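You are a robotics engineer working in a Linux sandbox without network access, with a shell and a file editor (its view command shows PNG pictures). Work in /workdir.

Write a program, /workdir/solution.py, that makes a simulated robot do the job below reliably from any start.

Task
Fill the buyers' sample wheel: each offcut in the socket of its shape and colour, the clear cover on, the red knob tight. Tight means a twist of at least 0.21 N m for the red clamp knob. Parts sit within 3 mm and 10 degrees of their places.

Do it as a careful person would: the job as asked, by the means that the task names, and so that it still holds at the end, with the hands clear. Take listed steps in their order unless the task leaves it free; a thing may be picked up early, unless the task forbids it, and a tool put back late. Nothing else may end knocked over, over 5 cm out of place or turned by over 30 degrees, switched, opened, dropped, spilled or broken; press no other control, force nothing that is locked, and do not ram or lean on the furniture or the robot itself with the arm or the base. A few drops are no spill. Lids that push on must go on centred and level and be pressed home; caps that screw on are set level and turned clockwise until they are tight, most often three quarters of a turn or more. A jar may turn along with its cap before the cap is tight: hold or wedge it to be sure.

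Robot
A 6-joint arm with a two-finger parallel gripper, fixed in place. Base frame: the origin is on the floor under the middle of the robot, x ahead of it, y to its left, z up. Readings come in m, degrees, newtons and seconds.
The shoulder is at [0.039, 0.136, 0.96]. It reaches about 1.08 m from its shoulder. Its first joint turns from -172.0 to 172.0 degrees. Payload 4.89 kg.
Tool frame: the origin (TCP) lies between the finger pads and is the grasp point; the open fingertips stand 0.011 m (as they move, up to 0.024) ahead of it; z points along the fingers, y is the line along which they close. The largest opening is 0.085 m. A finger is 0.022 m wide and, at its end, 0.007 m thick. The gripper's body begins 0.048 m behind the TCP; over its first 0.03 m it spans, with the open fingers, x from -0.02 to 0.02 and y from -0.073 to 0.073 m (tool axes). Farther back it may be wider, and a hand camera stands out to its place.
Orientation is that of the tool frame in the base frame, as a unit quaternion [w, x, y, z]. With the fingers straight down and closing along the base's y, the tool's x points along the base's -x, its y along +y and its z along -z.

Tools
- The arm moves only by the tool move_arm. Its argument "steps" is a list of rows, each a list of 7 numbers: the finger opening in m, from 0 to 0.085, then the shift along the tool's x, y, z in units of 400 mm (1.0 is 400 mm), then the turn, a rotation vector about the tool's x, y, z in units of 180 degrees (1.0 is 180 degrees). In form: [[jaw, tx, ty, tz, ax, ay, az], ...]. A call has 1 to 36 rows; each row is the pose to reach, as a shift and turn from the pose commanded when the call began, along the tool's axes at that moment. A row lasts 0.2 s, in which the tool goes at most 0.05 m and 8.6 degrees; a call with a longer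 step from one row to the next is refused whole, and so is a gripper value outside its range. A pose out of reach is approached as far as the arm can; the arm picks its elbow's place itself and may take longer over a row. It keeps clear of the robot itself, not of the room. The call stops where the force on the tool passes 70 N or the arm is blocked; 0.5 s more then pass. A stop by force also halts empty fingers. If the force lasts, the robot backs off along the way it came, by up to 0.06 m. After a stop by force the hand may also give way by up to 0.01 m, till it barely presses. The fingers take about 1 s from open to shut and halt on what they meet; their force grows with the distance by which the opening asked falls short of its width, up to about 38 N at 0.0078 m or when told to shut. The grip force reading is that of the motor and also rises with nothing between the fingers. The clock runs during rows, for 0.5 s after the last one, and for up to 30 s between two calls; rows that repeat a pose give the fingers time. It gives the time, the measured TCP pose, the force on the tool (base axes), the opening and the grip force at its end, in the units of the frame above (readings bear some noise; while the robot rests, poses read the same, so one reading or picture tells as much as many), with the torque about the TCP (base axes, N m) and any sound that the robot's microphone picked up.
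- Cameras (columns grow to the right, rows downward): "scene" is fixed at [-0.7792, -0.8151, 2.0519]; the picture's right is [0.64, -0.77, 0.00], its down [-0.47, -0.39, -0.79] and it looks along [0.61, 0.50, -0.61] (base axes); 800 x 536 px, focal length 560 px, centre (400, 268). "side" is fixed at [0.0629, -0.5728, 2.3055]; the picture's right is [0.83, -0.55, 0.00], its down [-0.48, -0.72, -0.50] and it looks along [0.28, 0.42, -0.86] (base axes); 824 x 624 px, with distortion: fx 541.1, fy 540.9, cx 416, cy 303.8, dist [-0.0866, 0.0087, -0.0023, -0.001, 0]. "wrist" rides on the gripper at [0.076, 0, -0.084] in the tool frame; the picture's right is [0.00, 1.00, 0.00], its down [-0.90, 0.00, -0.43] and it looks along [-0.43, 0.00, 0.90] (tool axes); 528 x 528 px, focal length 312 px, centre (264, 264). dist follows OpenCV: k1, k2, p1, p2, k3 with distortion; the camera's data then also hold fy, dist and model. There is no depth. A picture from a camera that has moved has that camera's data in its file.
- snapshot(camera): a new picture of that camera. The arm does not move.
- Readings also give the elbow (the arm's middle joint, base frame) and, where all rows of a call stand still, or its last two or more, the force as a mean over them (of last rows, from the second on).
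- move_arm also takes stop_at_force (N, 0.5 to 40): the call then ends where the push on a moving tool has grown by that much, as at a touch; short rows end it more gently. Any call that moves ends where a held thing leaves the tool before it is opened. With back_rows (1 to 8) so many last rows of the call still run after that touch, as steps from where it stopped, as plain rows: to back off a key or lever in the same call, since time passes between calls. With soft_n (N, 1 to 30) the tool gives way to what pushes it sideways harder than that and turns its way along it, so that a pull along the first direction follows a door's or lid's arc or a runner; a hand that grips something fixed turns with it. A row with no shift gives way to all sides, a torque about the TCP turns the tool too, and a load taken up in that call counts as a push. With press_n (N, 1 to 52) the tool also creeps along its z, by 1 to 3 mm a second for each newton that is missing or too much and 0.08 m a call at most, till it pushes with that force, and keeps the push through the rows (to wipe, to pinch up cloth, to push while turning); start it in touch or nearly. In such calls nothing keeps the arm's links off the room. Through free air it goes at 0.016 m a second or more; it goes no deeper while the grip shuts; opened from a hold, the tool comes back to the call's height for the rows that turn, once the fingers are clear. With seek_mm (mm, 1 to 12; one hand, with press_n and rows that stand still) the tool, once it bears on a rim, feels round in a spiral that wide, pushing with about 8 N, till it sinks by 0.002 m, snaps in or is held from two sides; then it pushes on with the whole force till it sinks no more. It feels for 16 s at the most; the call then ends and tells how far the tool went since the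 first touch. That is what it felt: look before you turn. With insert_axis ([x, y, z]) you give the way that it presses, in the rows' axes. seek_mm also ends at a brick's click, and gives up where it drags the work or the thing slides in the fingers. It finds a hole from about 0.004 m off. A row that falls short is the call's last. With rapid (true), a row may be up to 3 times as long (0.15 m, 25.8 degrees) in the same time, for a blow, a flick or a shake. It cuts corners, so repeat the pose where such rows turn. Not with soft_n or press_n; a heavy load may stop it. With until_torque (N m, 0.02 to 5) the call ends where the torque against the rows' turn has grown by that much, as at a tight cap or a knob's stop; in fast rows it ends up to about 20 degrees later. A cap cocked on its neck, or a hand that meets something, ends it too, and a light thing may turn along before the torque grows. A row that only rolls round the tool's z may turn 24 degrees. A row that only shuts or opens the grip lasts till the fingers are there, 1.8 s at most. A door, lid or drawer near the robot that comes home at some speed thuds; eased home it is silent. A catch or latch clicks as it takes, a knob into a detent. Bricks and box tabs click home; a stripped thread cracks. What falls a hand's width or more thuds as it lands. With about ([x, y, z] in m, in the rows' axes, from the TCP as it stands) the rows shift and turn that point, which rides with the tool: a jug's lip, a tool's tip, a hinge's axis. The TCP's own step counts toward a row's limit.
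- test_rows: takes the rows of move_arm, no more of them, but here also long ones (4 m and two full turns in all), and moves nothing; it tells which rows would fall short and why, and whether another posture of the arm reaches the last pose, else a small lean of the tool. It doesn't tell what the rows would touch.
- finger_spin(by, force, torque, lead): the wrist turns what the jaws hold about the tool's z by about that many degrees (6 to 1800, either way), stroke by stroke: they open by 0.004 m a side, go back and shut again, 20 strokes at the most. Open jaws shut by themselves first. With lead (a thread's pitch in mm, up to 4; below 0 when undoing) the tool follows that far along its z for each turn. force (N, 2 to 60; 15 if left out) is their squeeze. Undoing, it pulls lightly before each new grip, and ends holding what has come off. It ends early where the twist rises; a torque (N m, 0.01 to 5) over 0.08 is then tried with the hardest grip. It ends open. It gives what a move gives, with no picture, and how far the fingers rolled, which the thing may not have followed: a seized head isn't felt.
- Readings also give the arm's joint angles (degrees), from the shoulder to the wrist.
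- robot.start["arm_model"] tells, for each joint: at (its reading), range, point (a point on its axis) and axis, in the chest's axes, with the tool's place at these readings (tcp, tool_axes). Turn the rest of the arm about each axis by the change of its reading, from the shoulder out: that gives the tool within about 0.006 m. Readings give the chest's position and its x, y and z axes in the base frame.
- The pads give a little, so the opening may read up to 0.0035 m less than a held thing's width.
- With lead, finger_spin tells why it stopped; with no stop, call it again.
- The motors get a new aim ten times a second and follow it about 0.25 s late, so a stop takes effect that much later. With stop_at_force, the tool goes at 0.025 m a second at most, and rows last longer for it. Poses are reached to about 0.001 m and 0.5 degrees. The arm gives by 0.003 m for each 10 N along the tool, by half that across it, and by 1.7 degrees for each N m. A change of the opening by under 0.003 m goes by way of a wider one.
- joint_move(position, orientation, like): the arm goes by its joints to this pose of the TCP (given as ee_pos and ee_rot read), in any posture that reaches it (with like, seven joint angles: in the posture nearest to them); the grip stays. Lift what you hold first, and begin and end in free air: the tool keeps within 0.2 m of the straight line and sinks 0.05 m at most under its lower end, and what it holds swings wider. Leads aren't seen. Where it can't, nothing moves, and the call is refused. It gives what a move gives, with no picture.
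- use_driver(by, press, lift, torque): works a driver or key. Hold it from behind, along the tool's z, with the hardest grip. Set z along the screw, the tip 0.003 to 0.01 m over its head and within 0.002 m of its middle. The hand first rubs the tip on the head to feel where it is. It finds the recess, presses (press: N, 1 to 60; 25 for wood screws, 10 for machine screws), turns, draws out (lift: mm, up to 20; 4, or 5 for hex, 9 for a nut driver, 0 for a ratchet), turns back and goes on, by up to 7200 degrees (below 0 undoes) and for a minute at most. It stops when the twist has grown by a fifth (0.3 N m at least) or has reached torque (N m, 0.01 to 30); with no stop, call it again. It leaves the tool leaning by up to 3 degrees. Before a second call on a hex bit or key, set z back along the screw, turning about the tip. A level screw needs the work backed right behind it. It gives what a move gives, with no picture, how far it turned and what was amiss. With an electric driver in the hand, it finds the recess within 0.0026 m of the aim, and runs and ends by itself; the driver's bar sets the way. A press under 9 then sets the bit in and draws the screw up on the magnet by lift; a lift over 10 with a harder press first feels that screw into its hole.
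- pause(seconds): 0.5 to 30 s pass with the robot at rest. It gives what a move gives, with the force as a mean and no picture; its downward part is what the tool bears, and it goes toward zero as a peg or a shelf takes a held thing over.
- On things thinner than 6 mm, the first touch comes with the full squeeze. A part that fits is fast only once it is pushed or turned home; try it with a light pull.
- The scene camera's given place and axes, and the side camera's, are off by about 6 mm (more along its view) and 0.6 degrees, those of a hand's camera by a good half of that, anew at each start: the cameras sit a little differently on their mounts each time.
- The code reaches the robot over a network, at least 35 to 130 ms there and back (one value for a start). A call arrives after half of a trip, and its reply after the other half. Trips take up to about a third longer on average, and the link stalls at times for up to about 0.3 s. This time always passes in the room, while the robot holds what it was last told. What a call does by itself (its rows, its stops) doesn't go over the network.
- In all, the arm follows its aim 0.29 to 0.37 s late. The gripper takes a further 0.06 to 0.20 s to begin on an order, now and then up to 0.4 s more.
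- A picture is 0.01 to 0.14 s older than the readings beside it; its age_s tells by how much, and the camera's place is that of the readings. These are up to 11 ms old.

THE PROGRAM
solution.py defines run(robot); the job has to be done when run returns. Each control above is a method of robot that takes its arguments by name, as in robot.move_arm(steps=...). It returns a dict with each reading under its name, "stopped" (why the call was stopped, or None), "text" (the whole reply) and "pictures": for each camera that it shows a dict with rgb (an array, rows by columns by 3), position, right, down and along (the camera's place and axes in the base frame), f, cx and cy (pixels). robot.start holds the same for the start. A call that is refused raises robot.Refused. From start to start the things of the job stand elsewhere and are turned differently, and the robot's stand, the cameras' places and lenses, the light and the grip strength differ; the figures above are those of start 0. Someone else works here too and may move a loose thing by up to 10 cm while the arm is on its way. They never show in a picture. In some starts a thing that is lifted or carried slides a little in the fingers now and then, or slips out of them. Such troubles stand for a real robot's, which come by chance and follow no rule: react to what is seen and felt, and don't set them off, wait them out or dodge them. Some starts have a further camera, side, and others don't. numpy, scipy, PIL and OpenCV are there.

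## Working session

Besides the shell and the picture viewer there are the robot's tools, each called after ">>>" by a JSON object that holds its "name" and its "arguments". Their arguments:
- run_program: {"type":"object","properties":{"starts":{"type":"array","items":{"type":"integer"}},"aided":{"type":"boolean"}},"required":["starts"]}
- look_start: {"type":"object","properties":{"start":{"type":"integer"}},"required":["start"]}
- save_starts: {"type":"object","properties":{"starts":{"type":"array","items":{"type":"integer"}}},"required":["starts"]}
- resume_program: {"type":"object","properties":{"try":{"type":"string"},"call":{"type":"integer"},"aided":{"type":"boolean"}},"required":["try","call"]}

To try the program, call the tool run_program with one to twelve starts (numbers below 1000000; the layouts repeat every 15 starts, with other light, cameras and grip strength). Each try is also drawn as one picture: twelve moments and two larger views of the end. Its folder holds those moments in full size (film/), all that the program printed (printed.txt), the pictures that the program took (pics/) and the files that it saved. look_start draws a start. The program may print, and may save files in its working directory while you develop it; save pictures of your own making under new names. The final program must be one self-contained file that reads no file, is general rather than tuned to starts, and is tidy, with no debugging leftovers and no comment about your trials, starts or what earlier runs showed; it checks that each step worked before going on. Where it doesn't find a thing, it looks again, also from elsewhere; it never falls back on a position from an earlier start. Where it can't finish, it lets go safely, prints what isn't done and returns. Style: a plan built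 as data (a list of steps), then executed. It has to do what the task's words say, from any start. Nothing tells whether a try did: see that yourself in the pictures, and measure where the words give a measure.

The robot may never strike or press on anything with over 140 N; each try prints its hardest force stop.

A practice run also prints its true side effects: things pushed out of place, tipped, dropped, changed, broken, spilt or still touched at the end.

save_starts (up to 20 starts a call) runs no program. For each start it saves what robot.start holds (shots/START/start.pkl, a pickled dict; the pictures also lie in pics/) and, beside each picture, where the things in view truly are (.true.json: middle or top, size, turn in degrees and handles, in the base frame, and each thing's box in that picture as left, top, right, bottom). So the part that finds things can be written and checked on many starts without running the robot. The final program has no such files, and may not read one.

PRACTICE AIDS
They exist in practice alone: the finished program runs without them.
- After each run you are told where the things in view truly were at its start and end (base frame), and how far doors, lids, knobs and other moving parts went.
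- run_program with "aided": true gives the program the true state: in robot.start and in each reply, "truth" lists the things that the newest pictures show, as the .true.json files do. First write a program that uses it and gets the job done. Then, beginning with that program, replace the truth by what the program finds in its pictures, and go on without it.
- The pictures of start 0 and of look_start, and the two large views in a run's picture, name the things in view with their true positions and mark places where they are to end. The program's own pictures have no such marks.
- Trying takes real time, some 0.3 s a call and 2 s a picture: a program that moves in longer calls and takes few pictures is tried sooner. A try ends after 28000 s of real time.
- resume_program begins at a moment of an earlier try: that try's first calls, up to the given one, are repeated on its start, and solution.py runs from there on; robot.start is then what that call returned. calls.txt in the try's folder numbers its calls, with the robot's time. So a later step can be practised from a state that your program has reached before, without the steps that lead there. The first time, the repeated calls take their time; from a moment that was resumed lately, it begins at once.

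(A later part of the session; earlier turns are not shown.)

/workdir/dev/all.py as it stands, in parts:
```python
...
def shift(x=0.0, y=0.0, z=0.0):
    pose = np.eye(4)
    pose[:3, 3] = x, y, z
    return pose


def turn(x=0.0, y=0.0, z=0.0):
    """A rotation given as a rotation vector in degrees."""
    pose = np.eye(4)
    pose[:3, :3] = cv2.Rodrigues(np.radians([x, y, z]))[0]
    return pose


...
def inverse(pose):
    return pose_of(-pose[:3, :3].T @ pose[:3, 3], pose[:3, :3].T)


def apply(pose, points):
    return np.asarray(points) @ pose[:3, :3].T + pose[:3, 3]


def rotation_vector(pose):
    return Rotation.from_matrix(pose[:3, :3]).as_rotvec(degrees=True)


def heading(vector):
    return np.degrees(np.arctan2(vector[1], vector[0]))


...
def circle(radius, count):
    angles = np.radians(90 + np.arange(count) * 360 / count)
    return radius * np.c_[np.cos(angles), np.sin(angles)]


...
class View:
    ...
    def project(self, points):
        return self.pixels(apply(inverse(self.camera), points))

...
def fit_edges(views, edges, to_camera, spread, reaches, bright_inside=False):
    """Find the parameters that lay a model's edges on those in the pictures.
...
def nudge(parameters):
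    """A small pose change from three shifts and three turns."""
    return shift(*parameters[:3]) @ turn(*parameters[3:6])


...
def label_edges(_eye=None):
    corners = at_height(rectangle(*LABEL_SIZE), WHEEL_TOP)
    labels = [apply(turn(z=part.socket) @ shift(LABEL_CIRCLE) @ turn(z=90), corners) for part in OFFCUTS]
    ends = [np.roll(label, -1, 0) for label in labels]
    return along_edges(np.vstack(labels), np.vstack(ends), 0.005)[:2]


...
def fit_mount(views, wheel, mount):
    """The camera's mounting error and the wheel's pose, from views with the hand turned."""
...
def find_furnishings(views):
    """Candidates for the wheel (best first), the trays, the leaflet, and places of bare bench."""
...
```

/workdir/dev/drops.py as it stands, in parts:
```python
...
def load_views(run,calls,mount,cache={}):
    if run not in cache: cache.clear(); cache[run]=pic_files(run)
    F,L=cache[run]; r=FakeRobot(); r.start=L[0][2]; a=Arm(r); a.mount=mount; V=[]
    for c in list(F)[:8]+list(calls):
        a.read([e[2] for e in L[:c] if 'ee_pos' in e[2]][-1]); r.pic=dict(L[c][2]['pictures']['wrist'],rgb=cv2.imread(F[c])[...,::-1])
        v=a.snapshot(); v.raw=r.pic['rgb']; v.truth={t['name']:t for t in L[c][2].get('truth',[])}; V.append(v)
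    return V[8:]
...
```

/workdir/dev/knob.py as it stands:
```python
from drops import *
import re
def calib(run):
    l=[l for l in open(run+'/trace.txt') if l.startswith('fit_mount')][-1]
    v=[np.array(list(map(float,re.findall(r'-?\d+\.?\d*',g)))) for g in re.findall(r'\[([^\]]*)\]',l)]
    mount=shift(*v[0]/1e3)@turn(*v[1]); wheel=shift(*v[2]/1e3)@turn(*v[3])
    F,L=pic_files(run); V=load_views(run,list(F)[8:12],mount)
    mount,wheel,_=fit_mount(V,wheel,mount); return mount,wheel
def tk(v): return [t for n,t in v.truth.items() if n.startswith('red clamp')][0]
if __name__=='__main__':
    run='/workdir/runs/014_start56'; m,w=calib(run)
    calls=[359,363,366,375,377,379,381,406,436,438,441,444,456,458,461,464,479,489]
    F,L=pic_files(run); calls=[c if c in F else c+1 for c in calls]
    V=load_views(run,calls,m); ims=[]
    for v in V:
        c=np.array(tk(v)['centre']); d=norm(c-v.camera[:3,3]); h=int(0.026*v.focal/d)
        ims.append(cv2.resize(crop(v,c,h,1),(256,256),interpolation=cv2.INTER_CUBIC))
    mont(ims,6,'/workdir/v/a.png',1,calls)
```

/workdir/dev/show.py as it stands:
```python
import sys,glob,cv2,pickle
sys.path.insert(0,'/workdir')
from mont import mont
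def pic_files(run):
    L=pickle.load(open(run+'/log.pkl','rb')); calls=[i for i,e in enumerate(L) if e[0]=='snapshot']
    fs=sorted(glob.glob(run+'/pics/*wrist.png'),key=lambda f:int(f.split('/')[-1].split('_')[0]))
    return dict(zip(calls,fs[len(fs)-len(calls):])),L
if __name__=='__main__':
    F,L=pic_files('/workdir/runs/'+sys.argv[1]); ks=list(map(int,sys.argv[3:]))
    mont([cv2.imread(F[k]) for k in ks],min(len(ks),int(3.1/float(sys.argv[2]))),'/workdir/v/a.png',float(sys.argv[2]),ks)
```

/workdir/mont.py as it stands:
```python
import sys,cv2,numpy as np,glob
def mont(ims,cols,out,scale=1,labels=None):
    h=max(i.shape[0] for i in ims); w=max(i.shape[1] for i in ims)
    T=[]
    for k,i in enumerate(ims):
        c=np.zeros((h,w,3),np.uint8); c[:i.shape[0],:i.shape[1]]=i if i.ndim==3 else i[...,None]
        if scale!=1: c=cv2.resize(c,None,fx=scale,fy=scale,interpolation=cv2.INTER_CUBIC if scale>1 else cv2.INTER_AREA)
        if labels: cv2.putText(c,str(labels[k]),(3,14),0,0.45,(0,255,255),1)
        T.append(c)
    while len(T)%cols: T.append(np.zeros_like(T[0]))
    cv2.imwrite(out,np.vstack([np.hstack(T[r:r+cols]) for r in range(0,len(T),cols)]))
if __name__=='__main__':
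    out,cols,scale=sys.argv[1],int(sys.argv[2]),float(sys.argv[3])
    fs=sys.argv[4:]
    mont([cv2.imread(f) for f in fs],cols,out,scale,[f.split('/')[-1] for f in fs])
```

>>> {"name": "run_program", "arguments": {"starts": [62,63,64,65,66,67,68,69,70,71,72,73]}}

```text
start 62: the program ran to its end; ended at 584 s after 288 calls; force stops 0; side effects: none; picture: runs/015_start62/film.png
truly, at the start (base frame, m): sample wheel middle [0.786, -0.268, 0.786], turned -90.0 degrees; brass hexagon middle [0.873, 0.137, 0.76], turned 139.0 degrees; aluminium square middle [0.944, -0.206, 0.76], turned 164.0 degrees; copper round middle [0.968, 0.06, 0.76], turned 138.0 degrees; cast iron pentagon middle [0.625, -0.289, 0.76], turned -27.0 degrees; nylon rod middle [0.779, -0.087, 0.764], turned -162.0 degrees; rusty steel flat middle [0.607, -0.209, 0.76], turned -38.0 degrees; zinc triangle middle [0.709, -0.015, 0.764], turned 71.0 degrees; bakelite oval middle [0.545, -0.089, 0.76], turned -38.0 degrees; lead half round middle [0.606, 0.061, 0.76], turned -106.0 degrees; clear cover disc middle [0.801, -0.596, 0.756], turned -74.0 degrees; red clamp knob middle [0.512, -0.381, 0.749], turned 112.0 degrees
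truly, at the end (base frame, m): sample wheel middle [0.785, -0.268, 0.786], turned -90.0 degrees; brass hexagon middle [0.719, -0.268, 0.772], turned 90.0 degrees; aluminium square middle [0.735, -0.309, 0.772], turned 130.0 degrees; copper round middle [0.774, -0.332, 0.772], turned -157.0 degrees; cast iron pentagon middle [0.819, -0.324, 0.772], turned -40.0 degrees; nylon rod middle [0.848, -0.29, 0.772], turned 178.0 degrees; rusty steel flat middle [0.847, -0.245, 0.772], turned -70.0 degrees; zinc triangle middle [0.818, -0.208, 0.772], turned 30.0 degrees; bakelite oval middle [0.774, -0.203, 0.772], turned 9.0 degrees; lead half round middle [0.735, -0.226, 0.772], turned -130.0 degrees; clear cover disc middle [0.785, -0.267, 0.805], turned 106.0 degrees; red clamp knob middle [0.785, -0.268, 0.826], turned 128.0 degrees; offcut tray middle [0.78, -0.02, 0.746], turned -90.0 degrees
done: the wheel is filled and clamped
cpu 43 calls 289

start 63: the program ran to its end; ended at 747 s after 433 calls; force stops 0; side effects: none; picture: runs/015_start63/film.png
truly, at the start (base frame, m): sample wheel middle [0.702, -0.27, 0.786], turned -89.0 degrees; brass hexagon middle [0.674, 0.186, 0.76], turned 3.0 degrees; aluminium square middle [0.932, 0.022, 0.76], turned 28.0 degrees; copper round middle [0.692, -0.056, 0.764], turned 105.0 degrees; cast iron pentagon middle [0.498, -0.1, 0.76], turned 17.0 degrees; nylon rod middle [0.88, -0.014, 0.76], turned -59.0 degrees; rusty steel flat middle [0.615, -0.104, 0.76], turned 177.0 degrees; zinc triangle middle [0.663, 0.06, 0.764], turned 107.0 degrees; bakelite oval middle [0.497, 0.079, 0.76], turned 172.0 degrees; lead half round middle [0.566, 0.088, 0.76], turned 141.0 degrees; clear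 cover disc middle [0.744, -0.496, 0.756], turned -92.0 degrees; red clamp knob middle [0.539, -0.647, 0.749], turned 86.0 degrees; offcut tray middle [0.73, 0.03, 0.746], turned -90.0 degrees
truly, at the end (base frame, m): sample wheel middle [0.702, -0.27, 0.786], turned -89.0 degrees; brass hexagon middle [0.674, 0.186, 0.76], turned 3.0 degrees; aluminium square middle [0.932, 0.022, 0.76], turned 28.0 degrees; copper round middle [0.692, -0.056, 0.764], turned 105.0 degrees; cast iron pentagon middle [0.498, -0.1, 0.76], turned 17.0 degrees; nylon rod middle [0.88, -0.014, 0.76], turned -59.0 degrees; rusty steel flat middle [0.615, -0.104, 0.76], turned 177.0 degrees; zinc triangle middle [0.663, 0.06, 0.764], turned 107.0 degrees; bakelite oval middle [0.497, 0.079, 0.76], turned 172.0 degrees; lead half round middle [0.566, 0.088, 0.76], turned 141.0 degrees; clear cover disc middle [0.744, -0.496, 0.756], turned -92.0 degrees; red clamp knob middle [0.539, -0.647, 0.749], turned 86.0 degrees; offcut tray middle [0.73, 0.03, 0.746], turned -90.0 degrees
the wheel and the parts found: the wheel or the leaflet behind it was not found
the wheel and the parts found: the wheel or the leaflet behind it was not found
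the wheel and the parts found: the wheel or the leaflet behind it was not found
the wheel and the parts found: the wheel or the leaflet behind it was not found
the wheel and the parts found: the wheel or the leaflet behind it was not found
the wheel and the parts found: the wheel or the leaflet behind it was not found
the wheel and the parts found: the wheel or the leaflet behind it was not found
the wheel and the parts found: the wheel or the leaflet behind it was not found
not done: the wheel and the parts found; the copper round in its socket; the aluminium square in its socket; the brass hexagon in its socket; the rusty steel flat in its socket; the nylon rod in its socket; the cast iron pentagon in its socket; the lead half round in its socket; the bakelite oval in its socket; the zinc triangle in its socket; all offcuts seen in their sockets; the clear cover on; the red knob on the stud; the red knob tight
cpu 61 calls 434

start 64: the program ran to its end; ended at 881 s after 411 calls; force stops 0; side effects: none; picture: runs/015_start64/film.png
truly, at the start (base frame, m): sample wheel middle [0.787, -0.273, 0.786], turned -91.0 degrees; brass hexagon middle [0.959, 0.149, 0.76], turned 107.0 degrees; aluminium square middle [0.906, -0.006, 0.764], turned 105.0 degrees; copper round middle [0.675, 0.056, 0.76], turned -141.0 degrees; cast iron pentagon middle [0.93, -0.236, 0.76], turned 177.0 degrees; nylon rod middle [0.966, -0.163, 0.76], turned -58.0 degrees; rusty steel flat middle [0.978, -0.034, 0.76], turned -73.0 degrees; zinc triangle middle [0.977, 0.03, 0.76], turned 162.0 degrees; bakelite oval middle [0.91, 0.143, 0.76], turned 68.0 degrees; lead half round middle [0.602, -0.092, 0.76], turned -82.0 degrees; clear cover disc middle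 [0.852, -0.602, 0.756], turned -78.0 degrees; red clamp knob middle [0.687, -0.63, 0.749], turned -161.0 degrees
truly, at the end (base frame, m): sample wheel middle [0.787, -0.273, 0.786], turned -91.0 degrees; brass hexagon middle [0.722, -0.272, 0.772], turned -151.0 degrees; aluminium square middle [0.736, -0.314, 0.772], turned 39.0 degrees; copper round middle [0.774, -0.338, 0.772], turned 178.0 degrees; cast iron pentagon middle [0.819, -0.332, 0.772], turned 172.0 degrees; nylon rod middle [0.849, -0.297, 0.772], turned 41.0 degrees; rusty steel flat middle [0.849, -0.252, 0.772], turned 109.0 degrees; zinc triangle middle [0.825, -0.217, 0.772], turned -90.0 degrees; bakelite oval middle [0.777, -0.209, 0.772], turned 9.0 degrees; lead half round middle [0.738, -0.23, 0.772], turned -131.0 degrees; clear cover disc middle [0.788, -0.273, 0.805], turned 54.0 degrees; red clamp knob middle [0.787, -0.273, 0.826], turned -148.0 degrees; offcut tray middle [0.83, -0.02, 0.746], turned -90.0 degrees
the brass hexagon in its socket: the brass hexagon left the fingers
the clear cover on: the clear cover left the fingers
done: the wheel is filled and clamped
cpu 122 calls 412

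start 65: the program ran to its end; ended at 1220 s after 608 calls; force stops 0; side effects: none; picture: runs/015_start65/film.png
truly, at the start (base frame, m): sample wheel middle [0.668, -0.271, 0.786], turned -5.0 degrees; brass hexagon middle [0.833, -0.223, 0.76], turned 120.0 degrees; aluminium square middle [0.623, -0.102, 0.76], turned 171.0 degrees; copper round middle [0.731, -0.088, 0.764], turned 115.0 degrees; cast iron pentagon middle [0.883, 0.142, 0.76], turned -65.0 degrees; nylon rod middle [0.88, -0.174, 0.76], turned -179.0 degrees; rusty steel flat middle [0.601, 0.046, 0.76], turned 167.0 degrees; zinc triangle middle [0.782, -0.001, 0.764], turned -128.0 degrees; bakelite oval middle [0.813, 0.05, 0.764], turned 171.0 degrees; lead half round middle [0.839, -0.398, 0.76], turned 17.0 degrees; clear cover disc middle [0.781, -0.536, 0.756], turned -94.0 degrees; red clamp knob middle [0.645, -0.746, 0.749], turned 127.0 degrees
truly, at the end (base frame, m): sample wheel middle [0.657, -0.274, 0.786], turned -12.0 degrees; brass hexagon middle [0.644, -0.338, 0.772], turned 108.0 degrees; aluminium square middle [0.688, -0.331, 0.772], turned 118.0 degrees; copper round middle [0.718, -0.297, 0.772], turned 97.0 degrees; cast iron pentagon middle [0.721, -0.253, 0.772], turned -108.0 degrees; nylon rod middle [0.692, -0.218, 0.772], turned -66.0 degrees; rusty steel flat middle [0.648, -0.209, 0.772], turned -172.0 degrees; zinc triangle middle [0.61, -0.232, 0.772], turned -132.0 degrees; bakelite oval middle [0.592, -0.271, 0.772], turned 91.0 degrees; lead half round middle [0.606, -0.313, 0.772], turned -52.0 degrees; clear cover disc middle [0.657, -0.273, 0.805], turned -94.0 degrees; red clamp knob middle [0.657, -0.274,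 0.826], turned -64.0 degrees; offcut tray middle [0.78, -0.02, 0.746], turned -90.0 degrees; cover tray middle [0.765, -0.561, 0.746], turned -94.0 degrees
the aluminium square in its socket: the aluminium square left the fingers
the rusty steel flat in its socket: the rusty steel flat left the fingers
the nylon rod in its socket: the nylon rod left the fingers
the nylon rod in its socket: the nylon rod left the fingers
the nylon rod in its socket: the nylon rod left the fingers
the nylon rod in its socket: the wheel is not where it was
done: the wheel is filled and clamped
cpu 207 calls 609

start 66: the program ran to its end; ended at 581 s after 292 calls; force stops 0; side effects: none; picture: runs/015_start66/film.png
truly, at the start (base frame, m): sample wheel middle [0.728, -0.295, 0.786], turned -89.0 degrees; brass hexagon middle [0.566, -0.371, 0.76], turned 106.0 degrees; aluminium square middle [0.642, -0.074, 0.764], turned 168.0 degrees; copper round middle [0.639, -0.031, 0.764], turned -34.0 degrees; cast iron pentagon middle [0.564, 0.058, 0.76], turned -177.0 degrees; nylon rod middle [0.829, 0.168, 0.76], turned -121.0 degrees; rusty steel flat middle [0.788, -0.02, 0.764], turned -7.0 degrees; zinc triangle middle [0.69, -0.009, 0.764], turned 50.0 degrees; bakelite oval middle [0.939, -0.042, 0.76], turned -85.0 degrees; lead half round middle [0.791, -0.159, 0.76], turned -15.0 degrees; clear cover disc middle [0.752, -0.586, 0.756], turned -89.0 degrees; red clamp knob middle [0.58, -0.459, 0.749], turned 137.0 degrees; offcut tray middle [0.73, -0.02, 0.746], turned -90.0 degrees
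truly, at the end (base frame, m): sample wheel middle [0.728, -0.295, 0.786], turned -89.0 degrees; brass hexagon middle [0.662, -0.295, 0.772], turned 152.0 degrees; aluminium square middle [0.679, -0.338, 0.772], turned 131.0 degrees; copper round middle [0.718, -0.359, 0.772], turned -13.0 degrees; cast iron pentagon middle [0.762, -0.352, 0.772], turned 175.0 degrees; nylon rod middle [0.791, -0.316, 0.772], turned -155.0 degrees; rusty steel flat middle [0.789, -0.27, 0.772], turned -69.0 degrees; zinc triangle middle [0.758, -0.235, 0.772], turned 31.0 degrees; bakelite oval middle [0.715, -0.23, 0.772], turned 11.0 degrees; lead half round middle [0.678, -0.254, 0.772], turned -129.0 degrees; clear cover disc middle [0.728, -0.294, 0.805], turned -72.0 degrees; red clamp knob middle [0.728, -0.295, 0.826], turned 152.0 degrees; offcut tray middle [0.729, -0.02, 0.746], turned -90.0 degrees; sample wheel leaflet middle [1.002, -0.302, 0.873], turned -92.0 degrees
done: the wheel is filled and clamped
cpu 45 calls 293

start 67: the program ran to its end; ended at 607 s after 308 calls; force stops 0; side effects: none; picture: runs/015_start67/film.png
truly, at the start (base frame, m): sample wheel middle [0.77, -0.245, 0.786], turned -90.0 degrees; brass hexagon middle [0.962, 0.048, 0.76], turned 105.0 degrees; aluminium square middle [0.901, 0.176, 0.76], turned 177.0 degrees; copper round middle [0.573, -0.153, 0.76], turned -93.0 degrees; cast iron pentagon middle [0.616, -0.287, 0.76], turned 11.0 degrees; nylon rod middle [0.651, 0.077, 0.76], turned -117.0 degrees; rusty steel flat middle [0.908, -0.161, 0.76], turned 144.0 degrees; zinc triangle middle [0.631, -0.138, 0.76], turned 87.0 degrees; bakelite oval middle [0.702, 0.08, 0.764], turned 138.0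 degrees; lead half round middle [0.708, -0.019, 0.764], turned -30.0 degrees; clear cover disc middle [0.791, -0.526, 0.756], turned -167.0 degrees; red clamp knob middle [0.614, -0.363, 0.749], turned -156.0 degrees; offcut tray middle [0.78, 0.03, 0.746], turned -90.0 degrees
truly, at the end (base frame, m): sample wheel middle [0.77, -0.245, 0.786], turned -90.0 degrees; brass hexagon middle [0.704, -0.245, 0.772], turned 89.0 degrees; aluminium square middle [0.719, -0.288, 0.772], turned 129.0 degrees; copper round middle [0.758, -0.31, 0.772], turned -102.0 degrees; cast iron pentagon middle [0.802, -0.301, 0.772], turned 29.0 degrees; nylon rod middle [0.832, -0.267, 0.772], turned -150.0 degrees; rusty steel flat middle [0.831, -0.222, 0.772], turned 109.0 degrees; zinc triangle middle [0.801, -0.186, 0.772], turned 29.0 degrees; bakelite oval middle [0.759, -0.18, 0.772], turned -167.0 degrees; lead half round middle [0.72, -0.204, 0.772], turned -131.0 degrees; clear cover disc middle [0.769, -0.245, 0.805], turned -152.0 degrees; red clamp knob middle [0.77, -0.245, 0.826], turned -155.0 degrees; offcut tray middle [0.78, 0.03, 0.746], turned -90.0 degrees
the lead half round in its socket: the lead half round left the fingers
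done: the wheel is filled and clamped
cpu 51 calls 309

start 68: the program ran to its end; ended at 595 s after 314 calls; force stops 0; side effects: none; picture: runs/015_start68/film.png
truly, at the start (base frame, m): sample wheel middle [0.845, -0.413, 0.786], turned -99.0 degrees; brass hexagon middle [0.771, -0.147, 0.764], turned -169.0 degrees; aluminium square middle [0.871, 0.069, 0.76], turned -29.0 degrees; copper round middle [0.693, -0.374, 0.76], turned 66.0 degrees; cast iron pentagon middle [0.58, -0.058, 0.76], turned -83.0 degrees; nylon rod middle [0.901, -0.26, 0.76], turned 75.0 degrees; rusty steel flat middle [0.801, -0.225, 0.764], turned -180.0 degrees; zinc triangle middle [0.645, -0.181, 0.76], turned 103.0 degrees; bakelite oval middle [0.981, -0.069, 0.76], turned 78.0 degrees; lead half round middle [0.771, -0.028, 0.764], turned -88.0 degrees; clear cover disc middle [0.831, -0.647, 0.756], turned -89.0 degrees; red clamp knob middle [0.596, -0.837, 0.749], turned 43.0 degrees; offcut tray middle [0.83, -0.12, 0.746], turned -90.0 degrees
truly, at the end (base frame, m): sample wheel middle [0.845, -0.412, 0.786], turned -99.0 degrees; brass hexagon middle [0.78, -0.402, 0.772], turned -160.0 degrees; aluminium square middle [0.788, -0.446, 0.772], turned -59.0 degrees; copper round middle [0.823, -0.475, 0.772], turned 76.0 degrees; cast iron pentagon middle [0.868, -0.474, 0.772], turned 93.0 degrees; nylon rod middle [0.903, -0.445, 0.772], turned 60.0 degrees; rusty steel flat middle [0.909, -0.4, 0.772], turned -79.0 degrees; zinc triangle middle [0.885, -0.359, 0.772], turned 19.0 degrees; bakelite oval middle [0.844, -0.347, 0.772], turned -178.0 degrees; lead half round middle [0.803, -0.363, 0.772], turned -140.0 degrees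; clear cover disc middle [0.845, -0.413, 0.805], turned -9.0 degrees; red clamp knob middle [0.845, -0.412, 0.826], turned 122.0 degrees; offcut tray middle [0.83, -0.12, 0.746], turned -90.0 degrees
the bakelite oval in its socket: the bakelite oval has slid too far in the fingers
done: the wheel is filled and clamped
cpu 46 calls 315

start 69: the program ran to its end; ended at 613 s after 304 calls; force stops 0; side effects: none; picture: runs/015_start69/film.png
truly, at the start (base frame, m): sample wheel middle [0.788, -0.399, 0.786], turned 7.0 degrees; brass hexagon middle [0.82, -0.1, 0.764], turned 54.0 degrees; aluminium square middle [1.025, -0.02, 0.76], turned -10.0 degrees; copper round middle [0.782, -0.157, 0.764], turned 170.0 degrees; cast iron pentagon middle [0.626, -0.114, 0.76], turned -155.0 degrees; nylon rod middle [0.717, -0.017, 0.764], turned -62.0 degrees; rusty steel flat middle [0.621, 0.035, 0.76], turned 151.0 degrees; zinc triangle middle [0.915, -0.242, 0.76], turned 120.0 degrees; bakelite oval middle [0.972, -0.104, 0.76], turned -109.0 degrees; lead half round middle [0.553, -0.315, 0.76], turned 123.0 degrees; clear cover disc middle [0.806, -0.66, 0.756], turned -92.0 degrees; red clamp knob middle [0.612, -0.637, 0.749], turned 131.0 degrees; offcut tray middle [0.78, -0.12, 0.746], turned -90.0 degrees
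truly, at the end (base frame, m): sample wheel middle [0.788, -0.399, 0.786], turned 7.0 degrees; brass hexagon middle [0.796, -0.464, 0.772], turned 67.0 degrees; aluminium square middle [0.836, -0.444, 0.772], turned 47.0 degrees; copper round middle [0.853, -0.402, 0.772], turned 167.0 degrees; cast iron pentagon middle [0.84, -0.36, 0.772], turned -162.0 degrees; nylon rod middle [0.802, -0.335, 0.772], turned -74.0 degrees; rusty steel flat middle [0.757, -0.34, 0.772], turned -152.0 degrees; zinc triangle middle [0.725, -0.376, 0.772], turned 127.0 degrees; bakelite oval middle [0.725, -0.419, 0.772], turned -73.0 degrees; lead half round middle [0.752, -0.454, 0.772], turned -34.0 degrees; clear cover disc middle [0.788, -0.4, 0.805], turned 35.0 degrees; red clamp knob middle [0.788, -0.399, 0.826], turned 139.0 degrees; offcut tray middle [0.78, -0.12, 0.746], turned -90.0 degrees
done: the wheel is filled and clamped
cpu 47 calls 305

start 70: the program ran to its end; ended at 573 s after 289 calls; force stops 0; side effects: none; picture: runs/015_start70/film.png
truly, at the start (base frame, m): sample wheel middle [0.73, -0.294, 0.786], turned 103.0 degrees; brass hexagon middle [0.541, -0.24, 0.76], turned 138.0 degrees; aluminium square middle [0.715, -0.062, 0.764], turned 98.0 degrees; copper round middle [0.484, -0.003, 0.76], turned 95.0 degrees; cast iron pentagon middle [0.921, -0.043, 0.76], turned -59.0 degrees; nylon rod middle [0.95, 0.017, 0.76], turned -155.0 degrees; rusty steel flat middle [0.745, 0.176, 0.76], turned 0.0 degrees; zinc triangle middle [0.555, -0.122, 0.76], turned 71.0 degrees; bakelite oval middle [0.56, 0.105, 0.76], turned -87.0 degrees; lead half round middle [0.668, 0.076, 0.764], turned 123.0 degrees; clear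 cover disc middle [0.737, -0.539, 0.756], turned -87.0 degrees; red clamp knob middle [0.538, -0.684, 0.749], turned -175.0 degrees
truly, at the end (base frame, m): sample wheel middle [0.73, -0.294, 0.786], turned 103.0 degrees; brass hexagon middle [0.794, -0.28, 0.772], turned 162.0 degrees; aluminium square middle [0.769, -0.242, 0.772], turned 54.0 degrees; copper round middle [0.726, -0.229, 0.772], turned 82.0 degrees; cast iron pentagon middle [0.684, -0.245, 0.772], turned 7.0 degrees; nylon rod middle [0.665, -0.287, 0.772], turned -176.0 degrees; rusty steel flat middle [0.675, -0.33, 0.772], turned -56.0 degrees; zinc triangle middle [0.711, -0.355, 0.772], turned -17.0 degrees; bakelite oval middle [0.756, -0.355, 0.772], turned 24.0 degrees; lead half round middle [0.788, -0.323, 0.772], turned 62.0 degrees; clear cover disc middle [0.73, -0.295, 0.805], turned -73.0 degrees; red clamp knob middle [0.73, -0.294, 0.826], turned -161.0 degrees; offcut tray middle [0.73, -0.02, 0.746], turned -90.0 degrees; sample wheel leaflet middle [0.976, -0.305, 0.873], turned -90.0 degrees; cover tray middle [0.724, -0.566, 0.746], turned -87.0 degrees
done: the wheel is filled and clamped
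cpu 44 calls 290

start 71: the program ran to its end; ended at 578 s after 291 calls; force stops 0; side effects: none; picture: runs/015_start71/film.png
truly, at the start (base frame, m): sample wheel middle [0.819, -0.368, 0.786], turned 96.0 degrees; brass hexagon middle [0.645, -0.433, 0.76], turned 33.0 degrees; aluminium square middle [0.743, -0.209, 0.76], turned 133.0 degrees; copper round middle [0.66, 0.01, 0.76], turned -59.0 degrees; cast iron pentagon middle [0.903, -0.152, 0.764], turned 133.0 degrees; nylon rod middle [1.025, -0.054, 0.76], turned -98.0 degrees; rusty steel flat middle [0.978, 0.071, 0.76], turned 167.0 degrees; zinc triangle middle [0.811, 0.084, 0.76], turned -150.0 degrees; bakelite oval middle [0.851, 0.026, 0.764], turned -18.0 degrees; lead half round middle [0.786, 0.002, 0.764], turned -178.0 degrees; clear cover disc middle [0.844, -0.599, 0.756], turned -90.0 degrees; red clamp knob middle [0.573, -0.533, 0.749], turned -68.0 degrees
truly, at the end (base frame, m): sample wheel middle [0.818, -0.367, 0.786], turned 96.0 degrees; brass hexagon middle [0.884, -0.361, 0.772], turned 35.0 degrees; aluminium square middle [0.863, -0.32, 0.772], turned 136.0 degrees; copper round middle [0.823, -0.302, 0.772], turned -77.0 degrees; cast iron pentagon middle [0.779, -0.315, 0.772], turned 141.0 degrees; nylon rod middle [0.755, -0.352, 0.772], turned 22.0 degrees; rusty steel flat middle [0.759, -0.396, 0.772], turned -64.0 degrees; zinc triangle middle [0.789, -0.429, 0.772], turned 95.0 degrees; bakelite oval middle [0.836, -0.431, 0.772], turned 16.0 degrees; lead half round middle [0.872, -0.404, 0.772], turned 55.0 degrees; clear cover disc middle [0.818, -0.367, 0.805], turned 21.0 degrees; red clamp knob middle [0.818, -0.367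, 0.826], turned -65.0 degrees; offcut tray middle [0.819, -0.077, 0.746], turned -89.0 degrees
done: the wheel is filled and clamped
cpu 44 calls 292

start 72: the program ran to its end; ended at 787 s after 365 calls; force stops 0; side effects: none; picture: runs/015_start72/film.png
truly, at the start (base frame, m): sample wheel middle [0.787, -0.452, 0.786], turned -90.0 degrees; brass hexagon middle [0.58, -0.315, 0.76], turned -96.0 degrees; aluminium square middle [0.931, -0.197, 0.76], turned -24.0 degrees; copper round middle [0.847, -0.175, 0.764], turned -87.0 degrees; cast iron pentagon middle [0.597, -0.229, 0.76], turned -179.0 degrees; nylon rod middle [0.853, -0.232, 0.764], turned 7.0 degrees; rusty steel flat middle [0.711, 0.021, 0.76], turned -59.0 degrees; zinc triangle middle [0.584, -0.139, 0.76], turned 49.0 degrees; bakelite oval middle [0.788, -0.187, 0.764], turned 47.0 degrees; lead half round middle [0.633, -0.338, 0.76], turned 44.0 degrees; clear cover disc middle [0.767, -0.74, 0.756], turned 27.0 degrees; red clamp knob middle [0.899, -0.597, 0.749], turned 8.0 degrees; offcut tray middle [0.78, -0.17, 0.746], turned -90.0 degrees
truly, at the end (base frame, m): sample wheel middle [0.787, -0.452, 0.786], turned -90.0 degrees; brass hexagon middle [0.722, -0.453, 0.772], turned -90.0 degrees; aluminium square middle [0.737, -0.494, 0.772], turned -50.0 degrees; copper round middle [0.775, -0.517, 0.772], turned -112.0 degrees; cast iron pentagon middle [0.819, -0.509, 0.772], turned 103.0 degrees; nylon rod middle [0.849, -0.474, 0.772], turned 134.0 degrees; rusty steel flat middle [0.848, -0.429, 0.772], turned -70.0 degrees; zinc triangle middle [0.819, -0.392, 0.772], turned 30.0 degrees; bakelite oval middle [0.775, -0.387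, 0.772], turned 12.0 degrees; lead half round middle [0.737, -0.411, 0.772], turned -129.0 degrees; clear cover disc middle [0.787, -0.451, 0.805], turned 117.0 degrees; red clamp knob middle [0.787, -0.452, 0.826], turned 83.0 degrees; offcut tray middle [0.78, -0.17, 0.746], turned -90.0 degrees
the brass hexagon in its socket: the brass hexagon left the fingers
done: the wheel is filled and clamped
cpu 105 calls 366

start 73: the program ran to its end; ended at 710 s after 369 calls; force stops 0; side effects: none; picture: runs/015_start73/film.png
truly, at the start (base frame, m): sample wheel middle [0.54, -0.337, 0.786], turned -98.0 degrees; brass hexagon middle [0.734, -0.161, 0.764], turned -111.0 degrees; aluminium square middle [0.472, -0.04, 0.76], turned -120.0 degrees; copper round middle [0.561, 0.04, 0.76], turned 39.0 degrees; cast iron pentagon middle [0.783, -0.433, 0.76], turned -51.0 degrees; nylon rod middle [0.773, -0.149, 0.764], turned -158.0 degrees; rusty steel flat middle [0.982, -0.077, 0.76], turned -50.0 degrees; zinc triangle middle [0.539, -0.136, 0.76], turned 41.0 degrees; bakelite oval middle [0.668, -0.027, 0.764], turned -135.0 degrees; lead half round middle [0.641, 0.122, 0.76], turned 140.0 degrees; clear cover disc middle [0.751, -0.595, 0.756], turned -89.0 degrees; red clamp knob middle [0.6, -0.554, 0.749], turned 154.0 degrees; offcut tray middle [0.73, -0.07, 0.746], turned -90.0 degrees
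truly, at the end (base frame, m): sample wheel middle [0.54, -0.336, 0.786], turned -98.0 degrees; brass hexagon middle [0.474, -0.328, 0.772], turned -158.0 degrees; aluminium square middle [0.485, -0.371, 0.772], turned -147.0 degrees; copper round middle [0.52, -0.399, 0.772], turned 7.0 degrees; cast iron pentagon middle [0.566, -0.396, 0.772], turned -49.0 degrees; nylon rod middle [0.598, -0.367, 0.772], turned 174.0 degrees; rusty steel flat middle [0.605, -0.323, 0.772], turned -78.0 degrees; zinc triangle middle [0.58, -0.281, 0.772], turned -159.0 degrees; bakelite oval middle [0.538, -0.27, 0.772], turned -175.0 degrees; lead half round middle [0.496, -0.289, 0.772], turned -139.0 degrees; clear cover disc middle [0.541, -0.336, 0.805], turned 6.0 degrees; red clamp knob middle [0.54, -0.336, 0.826], turned 87.0 degrees; cover tray middle [0.737, -0.621, 0.746], turned -89.0 degrees; offcut tray middle [0.73, -0.07, 0.746], turned -90.0 degrees
the aluminium square in its socket: the aluminium square has slid too far in the fingers
the zinc triangle in its socket: the zinc triangle left the fingers
done: the wheel is filled and clamped
cpu 98 calls 370
```

```bash
cd /workdir
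grep -v "^  #" runs/015_start63/trace.txt | head -12 | cut -c1-200; python dev/show.py 015_start63 0.75 2 4 6 8 10 12 14 16
```

```text
fit_mount sup 0.38 mount [ 0.8  2.1 -7.7] rv[-0.2  0.   0.1] wheel [ 708.4 -268.3  740. ] rv[  0.    0.  -89.3]
fit_mount sup 0.38 mount [ 0.6  1.9 -7.9] rv[-0.1  0.1  0. ] wheel [ 708.4 -268.4  740. ] rv[  0.    0.  -89.2]
PRINT the wheel and the parts found: the wheel or the leaflet behind it was not found
fit_mount sup 0.38 mount [ 0.7  2.1 -7.7] rv[-0.1  0.   0.1] wheel [ 708.4 -268.3  740. ] rv[  0.    0.  -89.3]
fit_mount sup 0.37 mount [ 0.6  2.1 -7.9] rv[-0.1  0.   0.1] wheel [ 708.5 -268.3  740. ] rv[  0.    0.  -89.2]
PRINT the wheel and the parts found: the wheel or the leaflet behind it was not found
fit_mount sup 0.35 mount [ 0.4  0.4 -8.3] rv[-0.2 -0.1  0. ] wheel [ 710.  -267.8  740. ] rv[  0.    0.  -89.2]
fit_mount sup 0.34 mount [ 0.4  1.4 -7.9] rv[-0.1  0.   0. ] wheel [ 709.3 -268.   740. ] rv[  0.    0.  -89.2]
PRINT the wheel and the parts found: the wheel or the leaflet behind it was not found
fit_mount sup 0.39 mount [ 0.7  1.9 -7.7] rv[-0.2  0.   0. ] wheel [ 708.4 -268.4  740. ] rv[  0.    0.  -89.2]
fit_mount sup 0.36 mount [ 0.3  0.5 -8. ] rv[-0.1 -0.   0. ] wheel [ 710.2 -267.8  740. ] rv[  0.    0.  -89.2]
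PRINT the wheel and the parts found: the wheel or the leaflet behind it was not found
```

View /workdir/v/a.png

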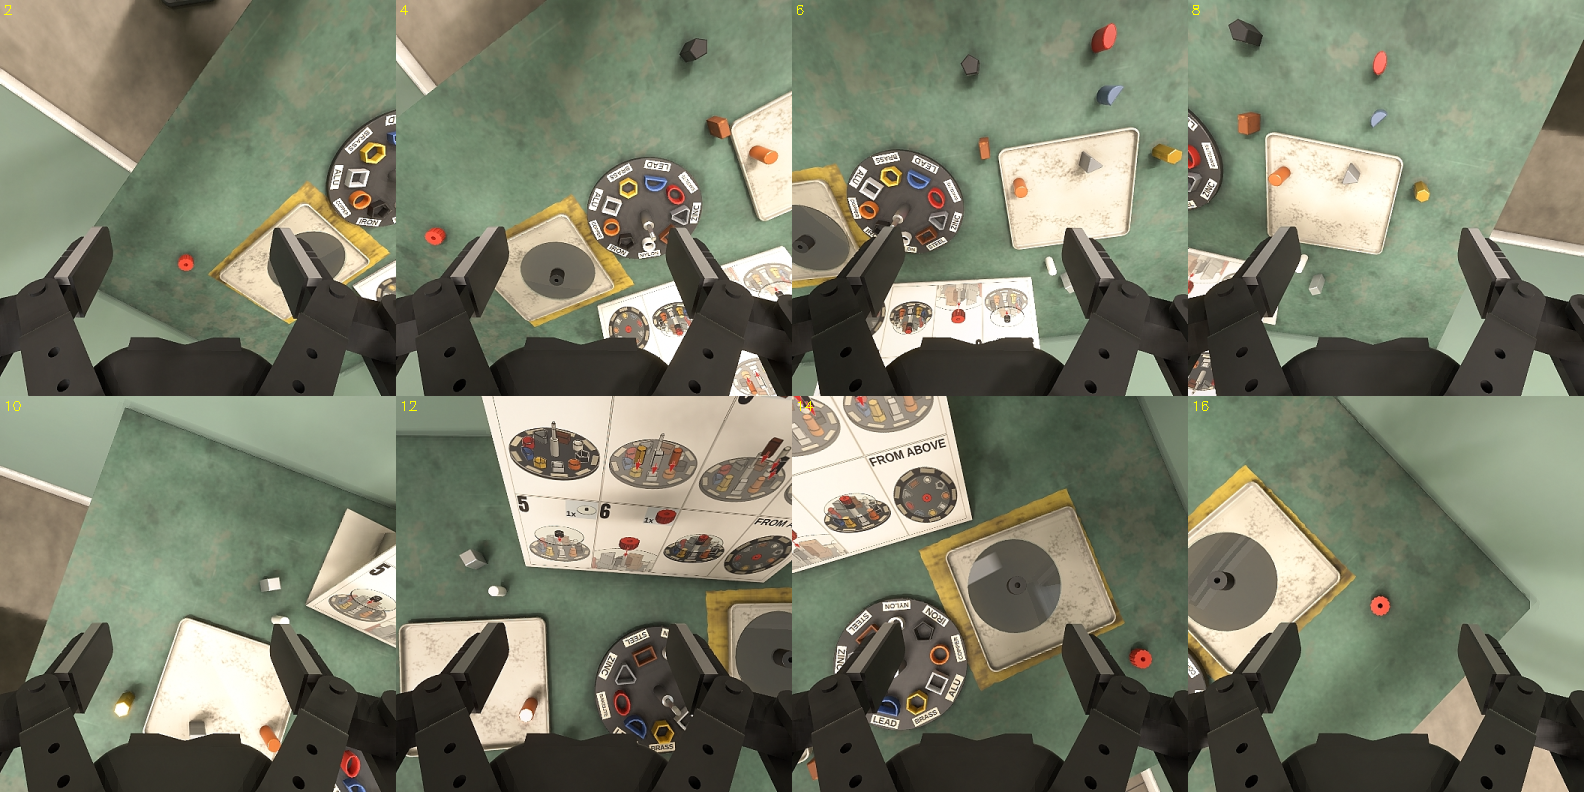

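```bash
cd /workdir/dev; cat > t40.py <<'E'
from knob import *
run='/workdir/runs/015_start63'; F,L=pic_files(run); ks=list(F)
V=load_views(run,ks[:12],np.eye(4)); S,C=V[:8],V[8:]
W=find_furnishings(S)[0]; print([ (w[:2,3]*1e3,heading(w[:3,0])) for w in W])
for w in (W[0],shift(.702,-.270,.74)@turn(z=-89)):
    m,w2,s=fit_mount(C,w,np.eye(4)); print(s,m[:3,3]*1e3,rotation_vector(m),w2[:2,3]*1e3)
    m,w2,s=fit_mount(C,w2,m); print(' again',s,m[:3,3]*1e3,rotation_vector(m),w2[:2,3]*1e3)
ims=[]
for v in C:
    im=v.raw[...,::-1].copy()
    for q in v.project(apply(W[0],label_edges()[0])): cv2.circle(im,tuple(np.round(q).astype(int)),1,(255,0,255),-1)
    ims.append(im[60:400,94:434])
mont(ims,4,'/workdir/v/a.png',1.15,range(4))
E
export OMP_NUM_THREADS=1 OPENBLAS_NUM_THREADS=1; python t40.py; grep -h -m1 "^fit_mount" ../runs/01[345]*/trace.txt | cut -c1-70
```

```text
[(array([ 712., -268.]), np.float64(-90.00000000000001))]
0.38310185185185186 [ 0.79  2.07 -7.69] [-0.15  0.04  0.09] [ 708.44 -268.26]
 again 0.9907407407407407 [ 3.06  6.8  -6.39] [-0.19  0.16 -0.63] [ 702.86 -270.17]
0.9907407407407407 [ 2.99  6.81 -6.39] [-0.19  0.18 -0.69] [ 702.86 -270.18]
 again 0.9918981481481481 [ 2.65  7.03 -6.36] [-0.14  0.32 -1.08] [ 702.88 -270.26]
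fit_mount sup 0.99 mount [-2.9 -2.9 -6.5] rv[-0.  -0.1 -0.1] wheel [ 7
fit_mount sup 0.99 mount [0.  2.7 5.1] rv[ 0.2  0.1 -0.2] wheel [ 786.
fit_mount sup 0.99 mount [-2.2 -1.4 -2.1] rv[0.2 0.4 0. ] wheel [ 668.
fit_mount sup 0.99 mount [-2.7  2.8 -1.3] rv[-0.3 -0.  -0. ] wheel [ 7
fit_mount sup 0.99 mount [ 0.8 -0.4 -4.9] rv[ 0.1 -0.   0.1] wheel [ 7
fit_mount sup 0.99 mount [ 0.7 -1.5  0.1] rv[0. 0. 0.] wheel [ 845.8 -
fit_mount sup 0.99 mount [ 0.6  1.1 -4.1] rv[0.1 0.1 0.1] wheel [ 787.
fit_mount sup 0.99 mount [ 4.3 -1.   4.2] rv[ 0.3  0.1 -0.3] wheel [ 5
fit_mount sup 0.99 mount [ 1.8  2.8 -1.1] rv[ 0.  -0.1 -0.4] wheel [ 7
fit_mount sup 0.99 mount [-1.5  0.  -4.5] rv[ 0.2 -0.3 -0.1] wheel [ 8
fit_mount sup 0.99 mount [ 2.5 -0.1 -9. ] rv[ 0.5 -0.1  0.1] wheel [ 7
fit_mount sup 0.99 mount [ 0.2  3.3 -3.6] rv[-0.1 -0.   0. ] wheel [ 5
fit_mount sup 0.99 mount [ 3.6 -3.  -1.5] rv[-0.   0.3 -0. ] wheel [ 8
fit_mount sup 1.00 mount [-3.  -1.6 -4. ] rv[ 0.1 -0.3  0. ] wheel [ 8
fit_mount sup 0.99 mount [-0.7  2.7 -5. ] rv[-0.4  0.   0. ] wheel [ 7
fit_mount sup 0.38 mount [ 0.8  2.1 -7.7] rv[-0.2  0.   0.1] wheel [ 7
fit_mount sup 0.99 mount [ 1.9 -1.8 -9.7] rv[ 0.2 -0.1 -0. ] wheel [ 7
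fit_mount sup 0.99 mount [-0.3  2.5  1.7] rv[-0.3  0.  -0.2] wheel [ 6
fit_mount sup 0.99 mount [-0.1 -0.2 -0.6] rv[ 0.3 -0.1 -0.1] wheel [ 7
fit_mount sup 0.99 mount [-0.6  0.1 -8.4] rv[ 0.   0.3 -0.3] wheel [ 7
fit_mount sup 0.99 mount [-0.9 -1.5  1.7] rv[ 0.2 -0.4  0.1] wheel [ 8
fit_mount sup 0.99 mount [-1.2 -0.6 -4.2] rv[ 0.1  0.2 -0. ] wheel [ 7
fit_mount sup 0.99 mount [ 1.   0.7 -2.8] rv[ 0.4 -0.1 -0. ] wheel [ 7
fit_mount sup 0.99 mount [-4.3  2.5  1.6] rv[ 0.3 -0.2  0.1] wheel [ 8
fit_mount sup 0.99 mount [-2.  -2.  -2.9] rv[ 0.3 -0.2 -0.1] wheel [ 7
fit_mount sup 0.99 mount [ 1.9 -1.1 -5.5] rv[-0.  -0.  -0.1] wheel [ 5
```

View /workdir/v/a.png

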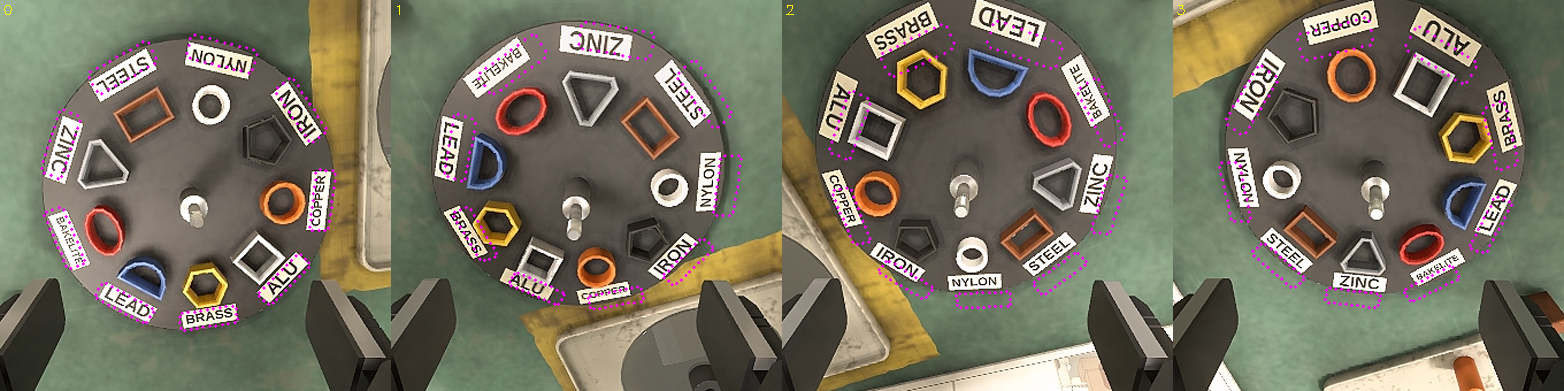

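```bash
cd /workdir/dev; cat > t41.py <<'E'
from knob import *
import multiprocessing as mp
cv2.setNumThreads(1)
def fm(views,wheel,reaches):
    def moved(p): return wheel @ shift(p[6], p[7]) @ turn(z=p[8])
    found, support = fit_edges(views, label_edges, lambda view, p: inverse(view.reported @ nudge(p)) @ moved(p),
                               [0.004, 0.004, 0.008, 0.5, 0.5, 0.5, 0.005, 0.005, 3], reaches, bright_inside=True)
    return nudge(found), moved(found), support
OPT=[(10,8,5,3,2,1.5),(24,16,10,8,5,3,2,1.5),(32,24,20,16,12,8,5,3,2,1.5),(40,32,24,20,16,12,8,5,3,2,1.5)]
def one(run):
    m,w=calib(run); F,L=pic_files(run); C=load_views(run,list(F)[8:12],np.eye(4)); rng=np.random.default_rng(1); true=[v.reported@m for v in C]
    ok=np.zeros(len(OPT)); t=np.zeros(len(OPT))
    for k in range(10):
        e=nudge(rng.normal(0,[.006,.006,.009,.6,.6,.6]))
        for v,c in zip(C,true): v.reported=c@inverse(e)
        w0=w@shift(*rng.normal(0,0.009,2))@turn(z=rng.normal(0,2.5))
        for i,o in enumerate(OPT):
            t0=time.process_time(); ok[i]+=fm(C,w0,o)[2]>0.9; t[i]+=time.process_time()-t0
    return ok,t/10
if __name__=='__main__':
    R=mp.Pool(2).map(one,sorted(glob.glob('/workdir/runs/015_*')))
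    print(np.sum([r[0] for r in R],0),'of',10*len(R),np.mean([r[1] for r in R],0))
E
export OMP_NUM_THREADS=1 OPENBLAS_NUM_THREADS=1; time python t41.py
```

```text
[ 38. 107. 119. 120.] of 120 [0.07 0.11 0.15 0.18]
real	0m36.625s
user	1m10.372s
sys	0m0.610s
```

```bash
cd /workdir; awk '/^  #/{n=$1} /PRINT|plan_move|find_fallen|set_down/{print n, $0}' runs/015_start65/trace.txt | cut -c1-130 | head -70; awk '/^  #/{n=$1} /^fit_wheel/{print n, $0}' runs/015_start65/trace.txt | awk '$4<0.6' | head
```

```text
#24 plan_move copper round cost 0 exact 1 w 22.0 o 33.0 lean 0
#46 plan_move aluminium square cost 0 exact 1 w 20.0 o 31.0 lean 0
#60 PRINT the aluminium square in its socket: the aluminium square left the fingers
#69 find_fallen aluminiu m 1.24 [ 671.7 -151.3  755.9] yaw 117.7 tilt 78.9 
#69 plan_move aluminium square NONE
#69 plan_move aluminium square cost 31 exact 0 w 24.2 o 40.0 lean 27
#87 set_down done
#87 plan_move aluminium square cost 0 exact 1 w 20.0 o 31.0 lean 0
#109 plan_move brass hexagon cost 0 exact 1 w 22.0 o 33.0 lean 0
#133 plan_move rusty steel flat cost 0 exact 1 w 14.0 o 25.0 lean 0
#146 PRINT the rusty steel flat in its socket: the rusty steel flat left the fingers
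#155 find_fallen rusty st m 1.33 [610.8  39.1 760.1] yaw -14.0 tilt 0.0 
#155 plan_move rusty steel flat cost 2 exact 1 w 14.0 o 25.0 lean 0
#177 plan_move nylon rod cost 0 exact 1 w 16.0 o 27.0 lean 0
#193 PRINT the nylon rod in its socket: the nylon rod left the fingers
#202 find_fallen nylon ro m 1.14 [ 691.9 -252.9  759.8] yaw 131.5 tilt 90.0 
#202 plan_move nylon rod NONE
#202 plan_move nylon rod cost 26 exact 0 w 15.7 o 29.4 lean 47
#212 find_fallen nylon ro m 1.12 [ 692.8 -251.5  760. ] yaw 132.0 tilt 90.0 
#212 plan_move nylon rod NONE
#212 plan_move nylon rod cost 26 exact 0 w 15.7 o 29.5 lean 45
#222 find_fallen nylon ro m 1.10 [ 693.1 -251.2  759.9] yaw 132.0 tilt 90.0 
#222 plan_move nylon rod NONE
#222 plan_move nylon rod cost 25 exact 0 w 15.7 o 26.7 lean 40
#235 PRINT the nylon rod in its socket: the nylon rod left the fingers
#244 find_fallen nylon ro m 1.19 [ 692.6 -253.3  761.9] yaw 123.0 tilt 82.9 
#244 plan_move nylon rod NONE
#244 plan_move nylon rod cost 22 exact 0 w 15.7 o 26.7 lean 45
#257 PRINT the nylon rod in its socket: the nylon rod left the fingers
#266 find_fallen nylon ro m 0.66 [ 682.  -253.4  766.3] yaw 132.8 tilt 63.2 
#287 find_fallen nylon ro m 1.04 [ 679.8 -250.8  764.8] yaw 119.5 tilt 84.6 
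#295 find_fallen nylon ro m 1.07 [ 682.2 -252.3  760. ] yaw 126.1 tilt 90.0 
#295 plan_move nylon rod NONE
#295 plan_move nylon rod cost 24 exact 0 w 15.7 o 26.7 lean 40
#311 find_fallen nylon ro m 0.94 [ 683.4 -253.8  768.3] yaw -10.5 tilt 55.3 
#332 find_fallen nylon ro m 1.10 [ 680.2 -251.5  763.8] yaw 119.9 tilt 83.8 
#340 find_fallen nylon ro m 0.92 [ 682.9 -252.7  768.2] yaw 124.6 tilt 56.5 
#356 find_fallen nylon ro m 1.12 [ 582.7 -208.6  760. ] yaw 137.3 tilt 90.0 
#364 find_fallen nylon ro m 1.08 [ 683.4 -252.2  760. ] yaw -54.9 tilt 90.0 
#364 plan_move nylon rod NONE
#364 plan_move nylon rod cost 33 exact 0 w 15.7 o 28.7 lean 34
#382 set_down done
#382 plan_move nylon rod cost 0 exact 1 w 16.0 o 27.0 lean 0
#395 PRINT the nylon rod in its socket: the wheel is not where it was
#403 set_down done
#431 plan_move cast iron pentagon cost 0 exact 1 w 23.5 o 34.5 lean 0
#453 plan_move lead half round cost 0 exact 1 w 14.0 o 25.0 lean 0
#475 plan_move bakelite oval cost 0 exact 1 w 17.0 o 28.0 lean 0
#497 plan_move zinc triangle cost 0 exact 1 w 22.8 o 33.8 lean 0
#522 plan_move nylon rod cost 0 exact 1 w 16.0 o 27.0 lean 0
#548 plan_move clear cover cost 0 exact 1 w 30.0 o 41.0 lean 0
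#570 plan_move red clamp knob cost 10 exact 1 w 32.0 o 43.0 lean 10
#608 PRINT done: the wheel is filled and clamped
#608 PRINT cpu 207 calls 609
#39 fit_wheel sup 0.47 d [0.4 0.7 0. ] rv[ 0.   0.  -0.2]
#41 fit_wheel sup 0.50 d [-0.  -0.3  0. ] rv[0. 0. 0.]
#102 fit_wheel sup 0.47 d [-0.2 -0.5  0. ] rv[0.  0.  0.1]
#104 fit_wheel sup 0.48 d [-0.1 -0.   0. ] rv[0.  0.  0.1]
#266 fit_wheel sup 0.18 d [ 1.  -0.3  0. ] rv[ 0.   0.  -0.5]
#295 fit_wheel sup 0.18 d [ 1.3 -0.1  0. ] rv[ 0.   0.  -0.4]
#311 fit_wheel sup 0.17 d [ 1.3 -0.   0. ] rv[ 0.   0.  -0.6]
#340 fit_wheel sup 0.18 d [ 1.3 -0.2  0. ] rv[ 0.   0.  -0.5]
#395 fit_wheel sup 0.14 d [ 0.7 -0.9  0. ] rv[ 0.   0.  -0.5]
#407 fit_wheel sup 0.16 d [ 0.1 -0.   0. ] rv[ 0.   0.  -0.6]
```

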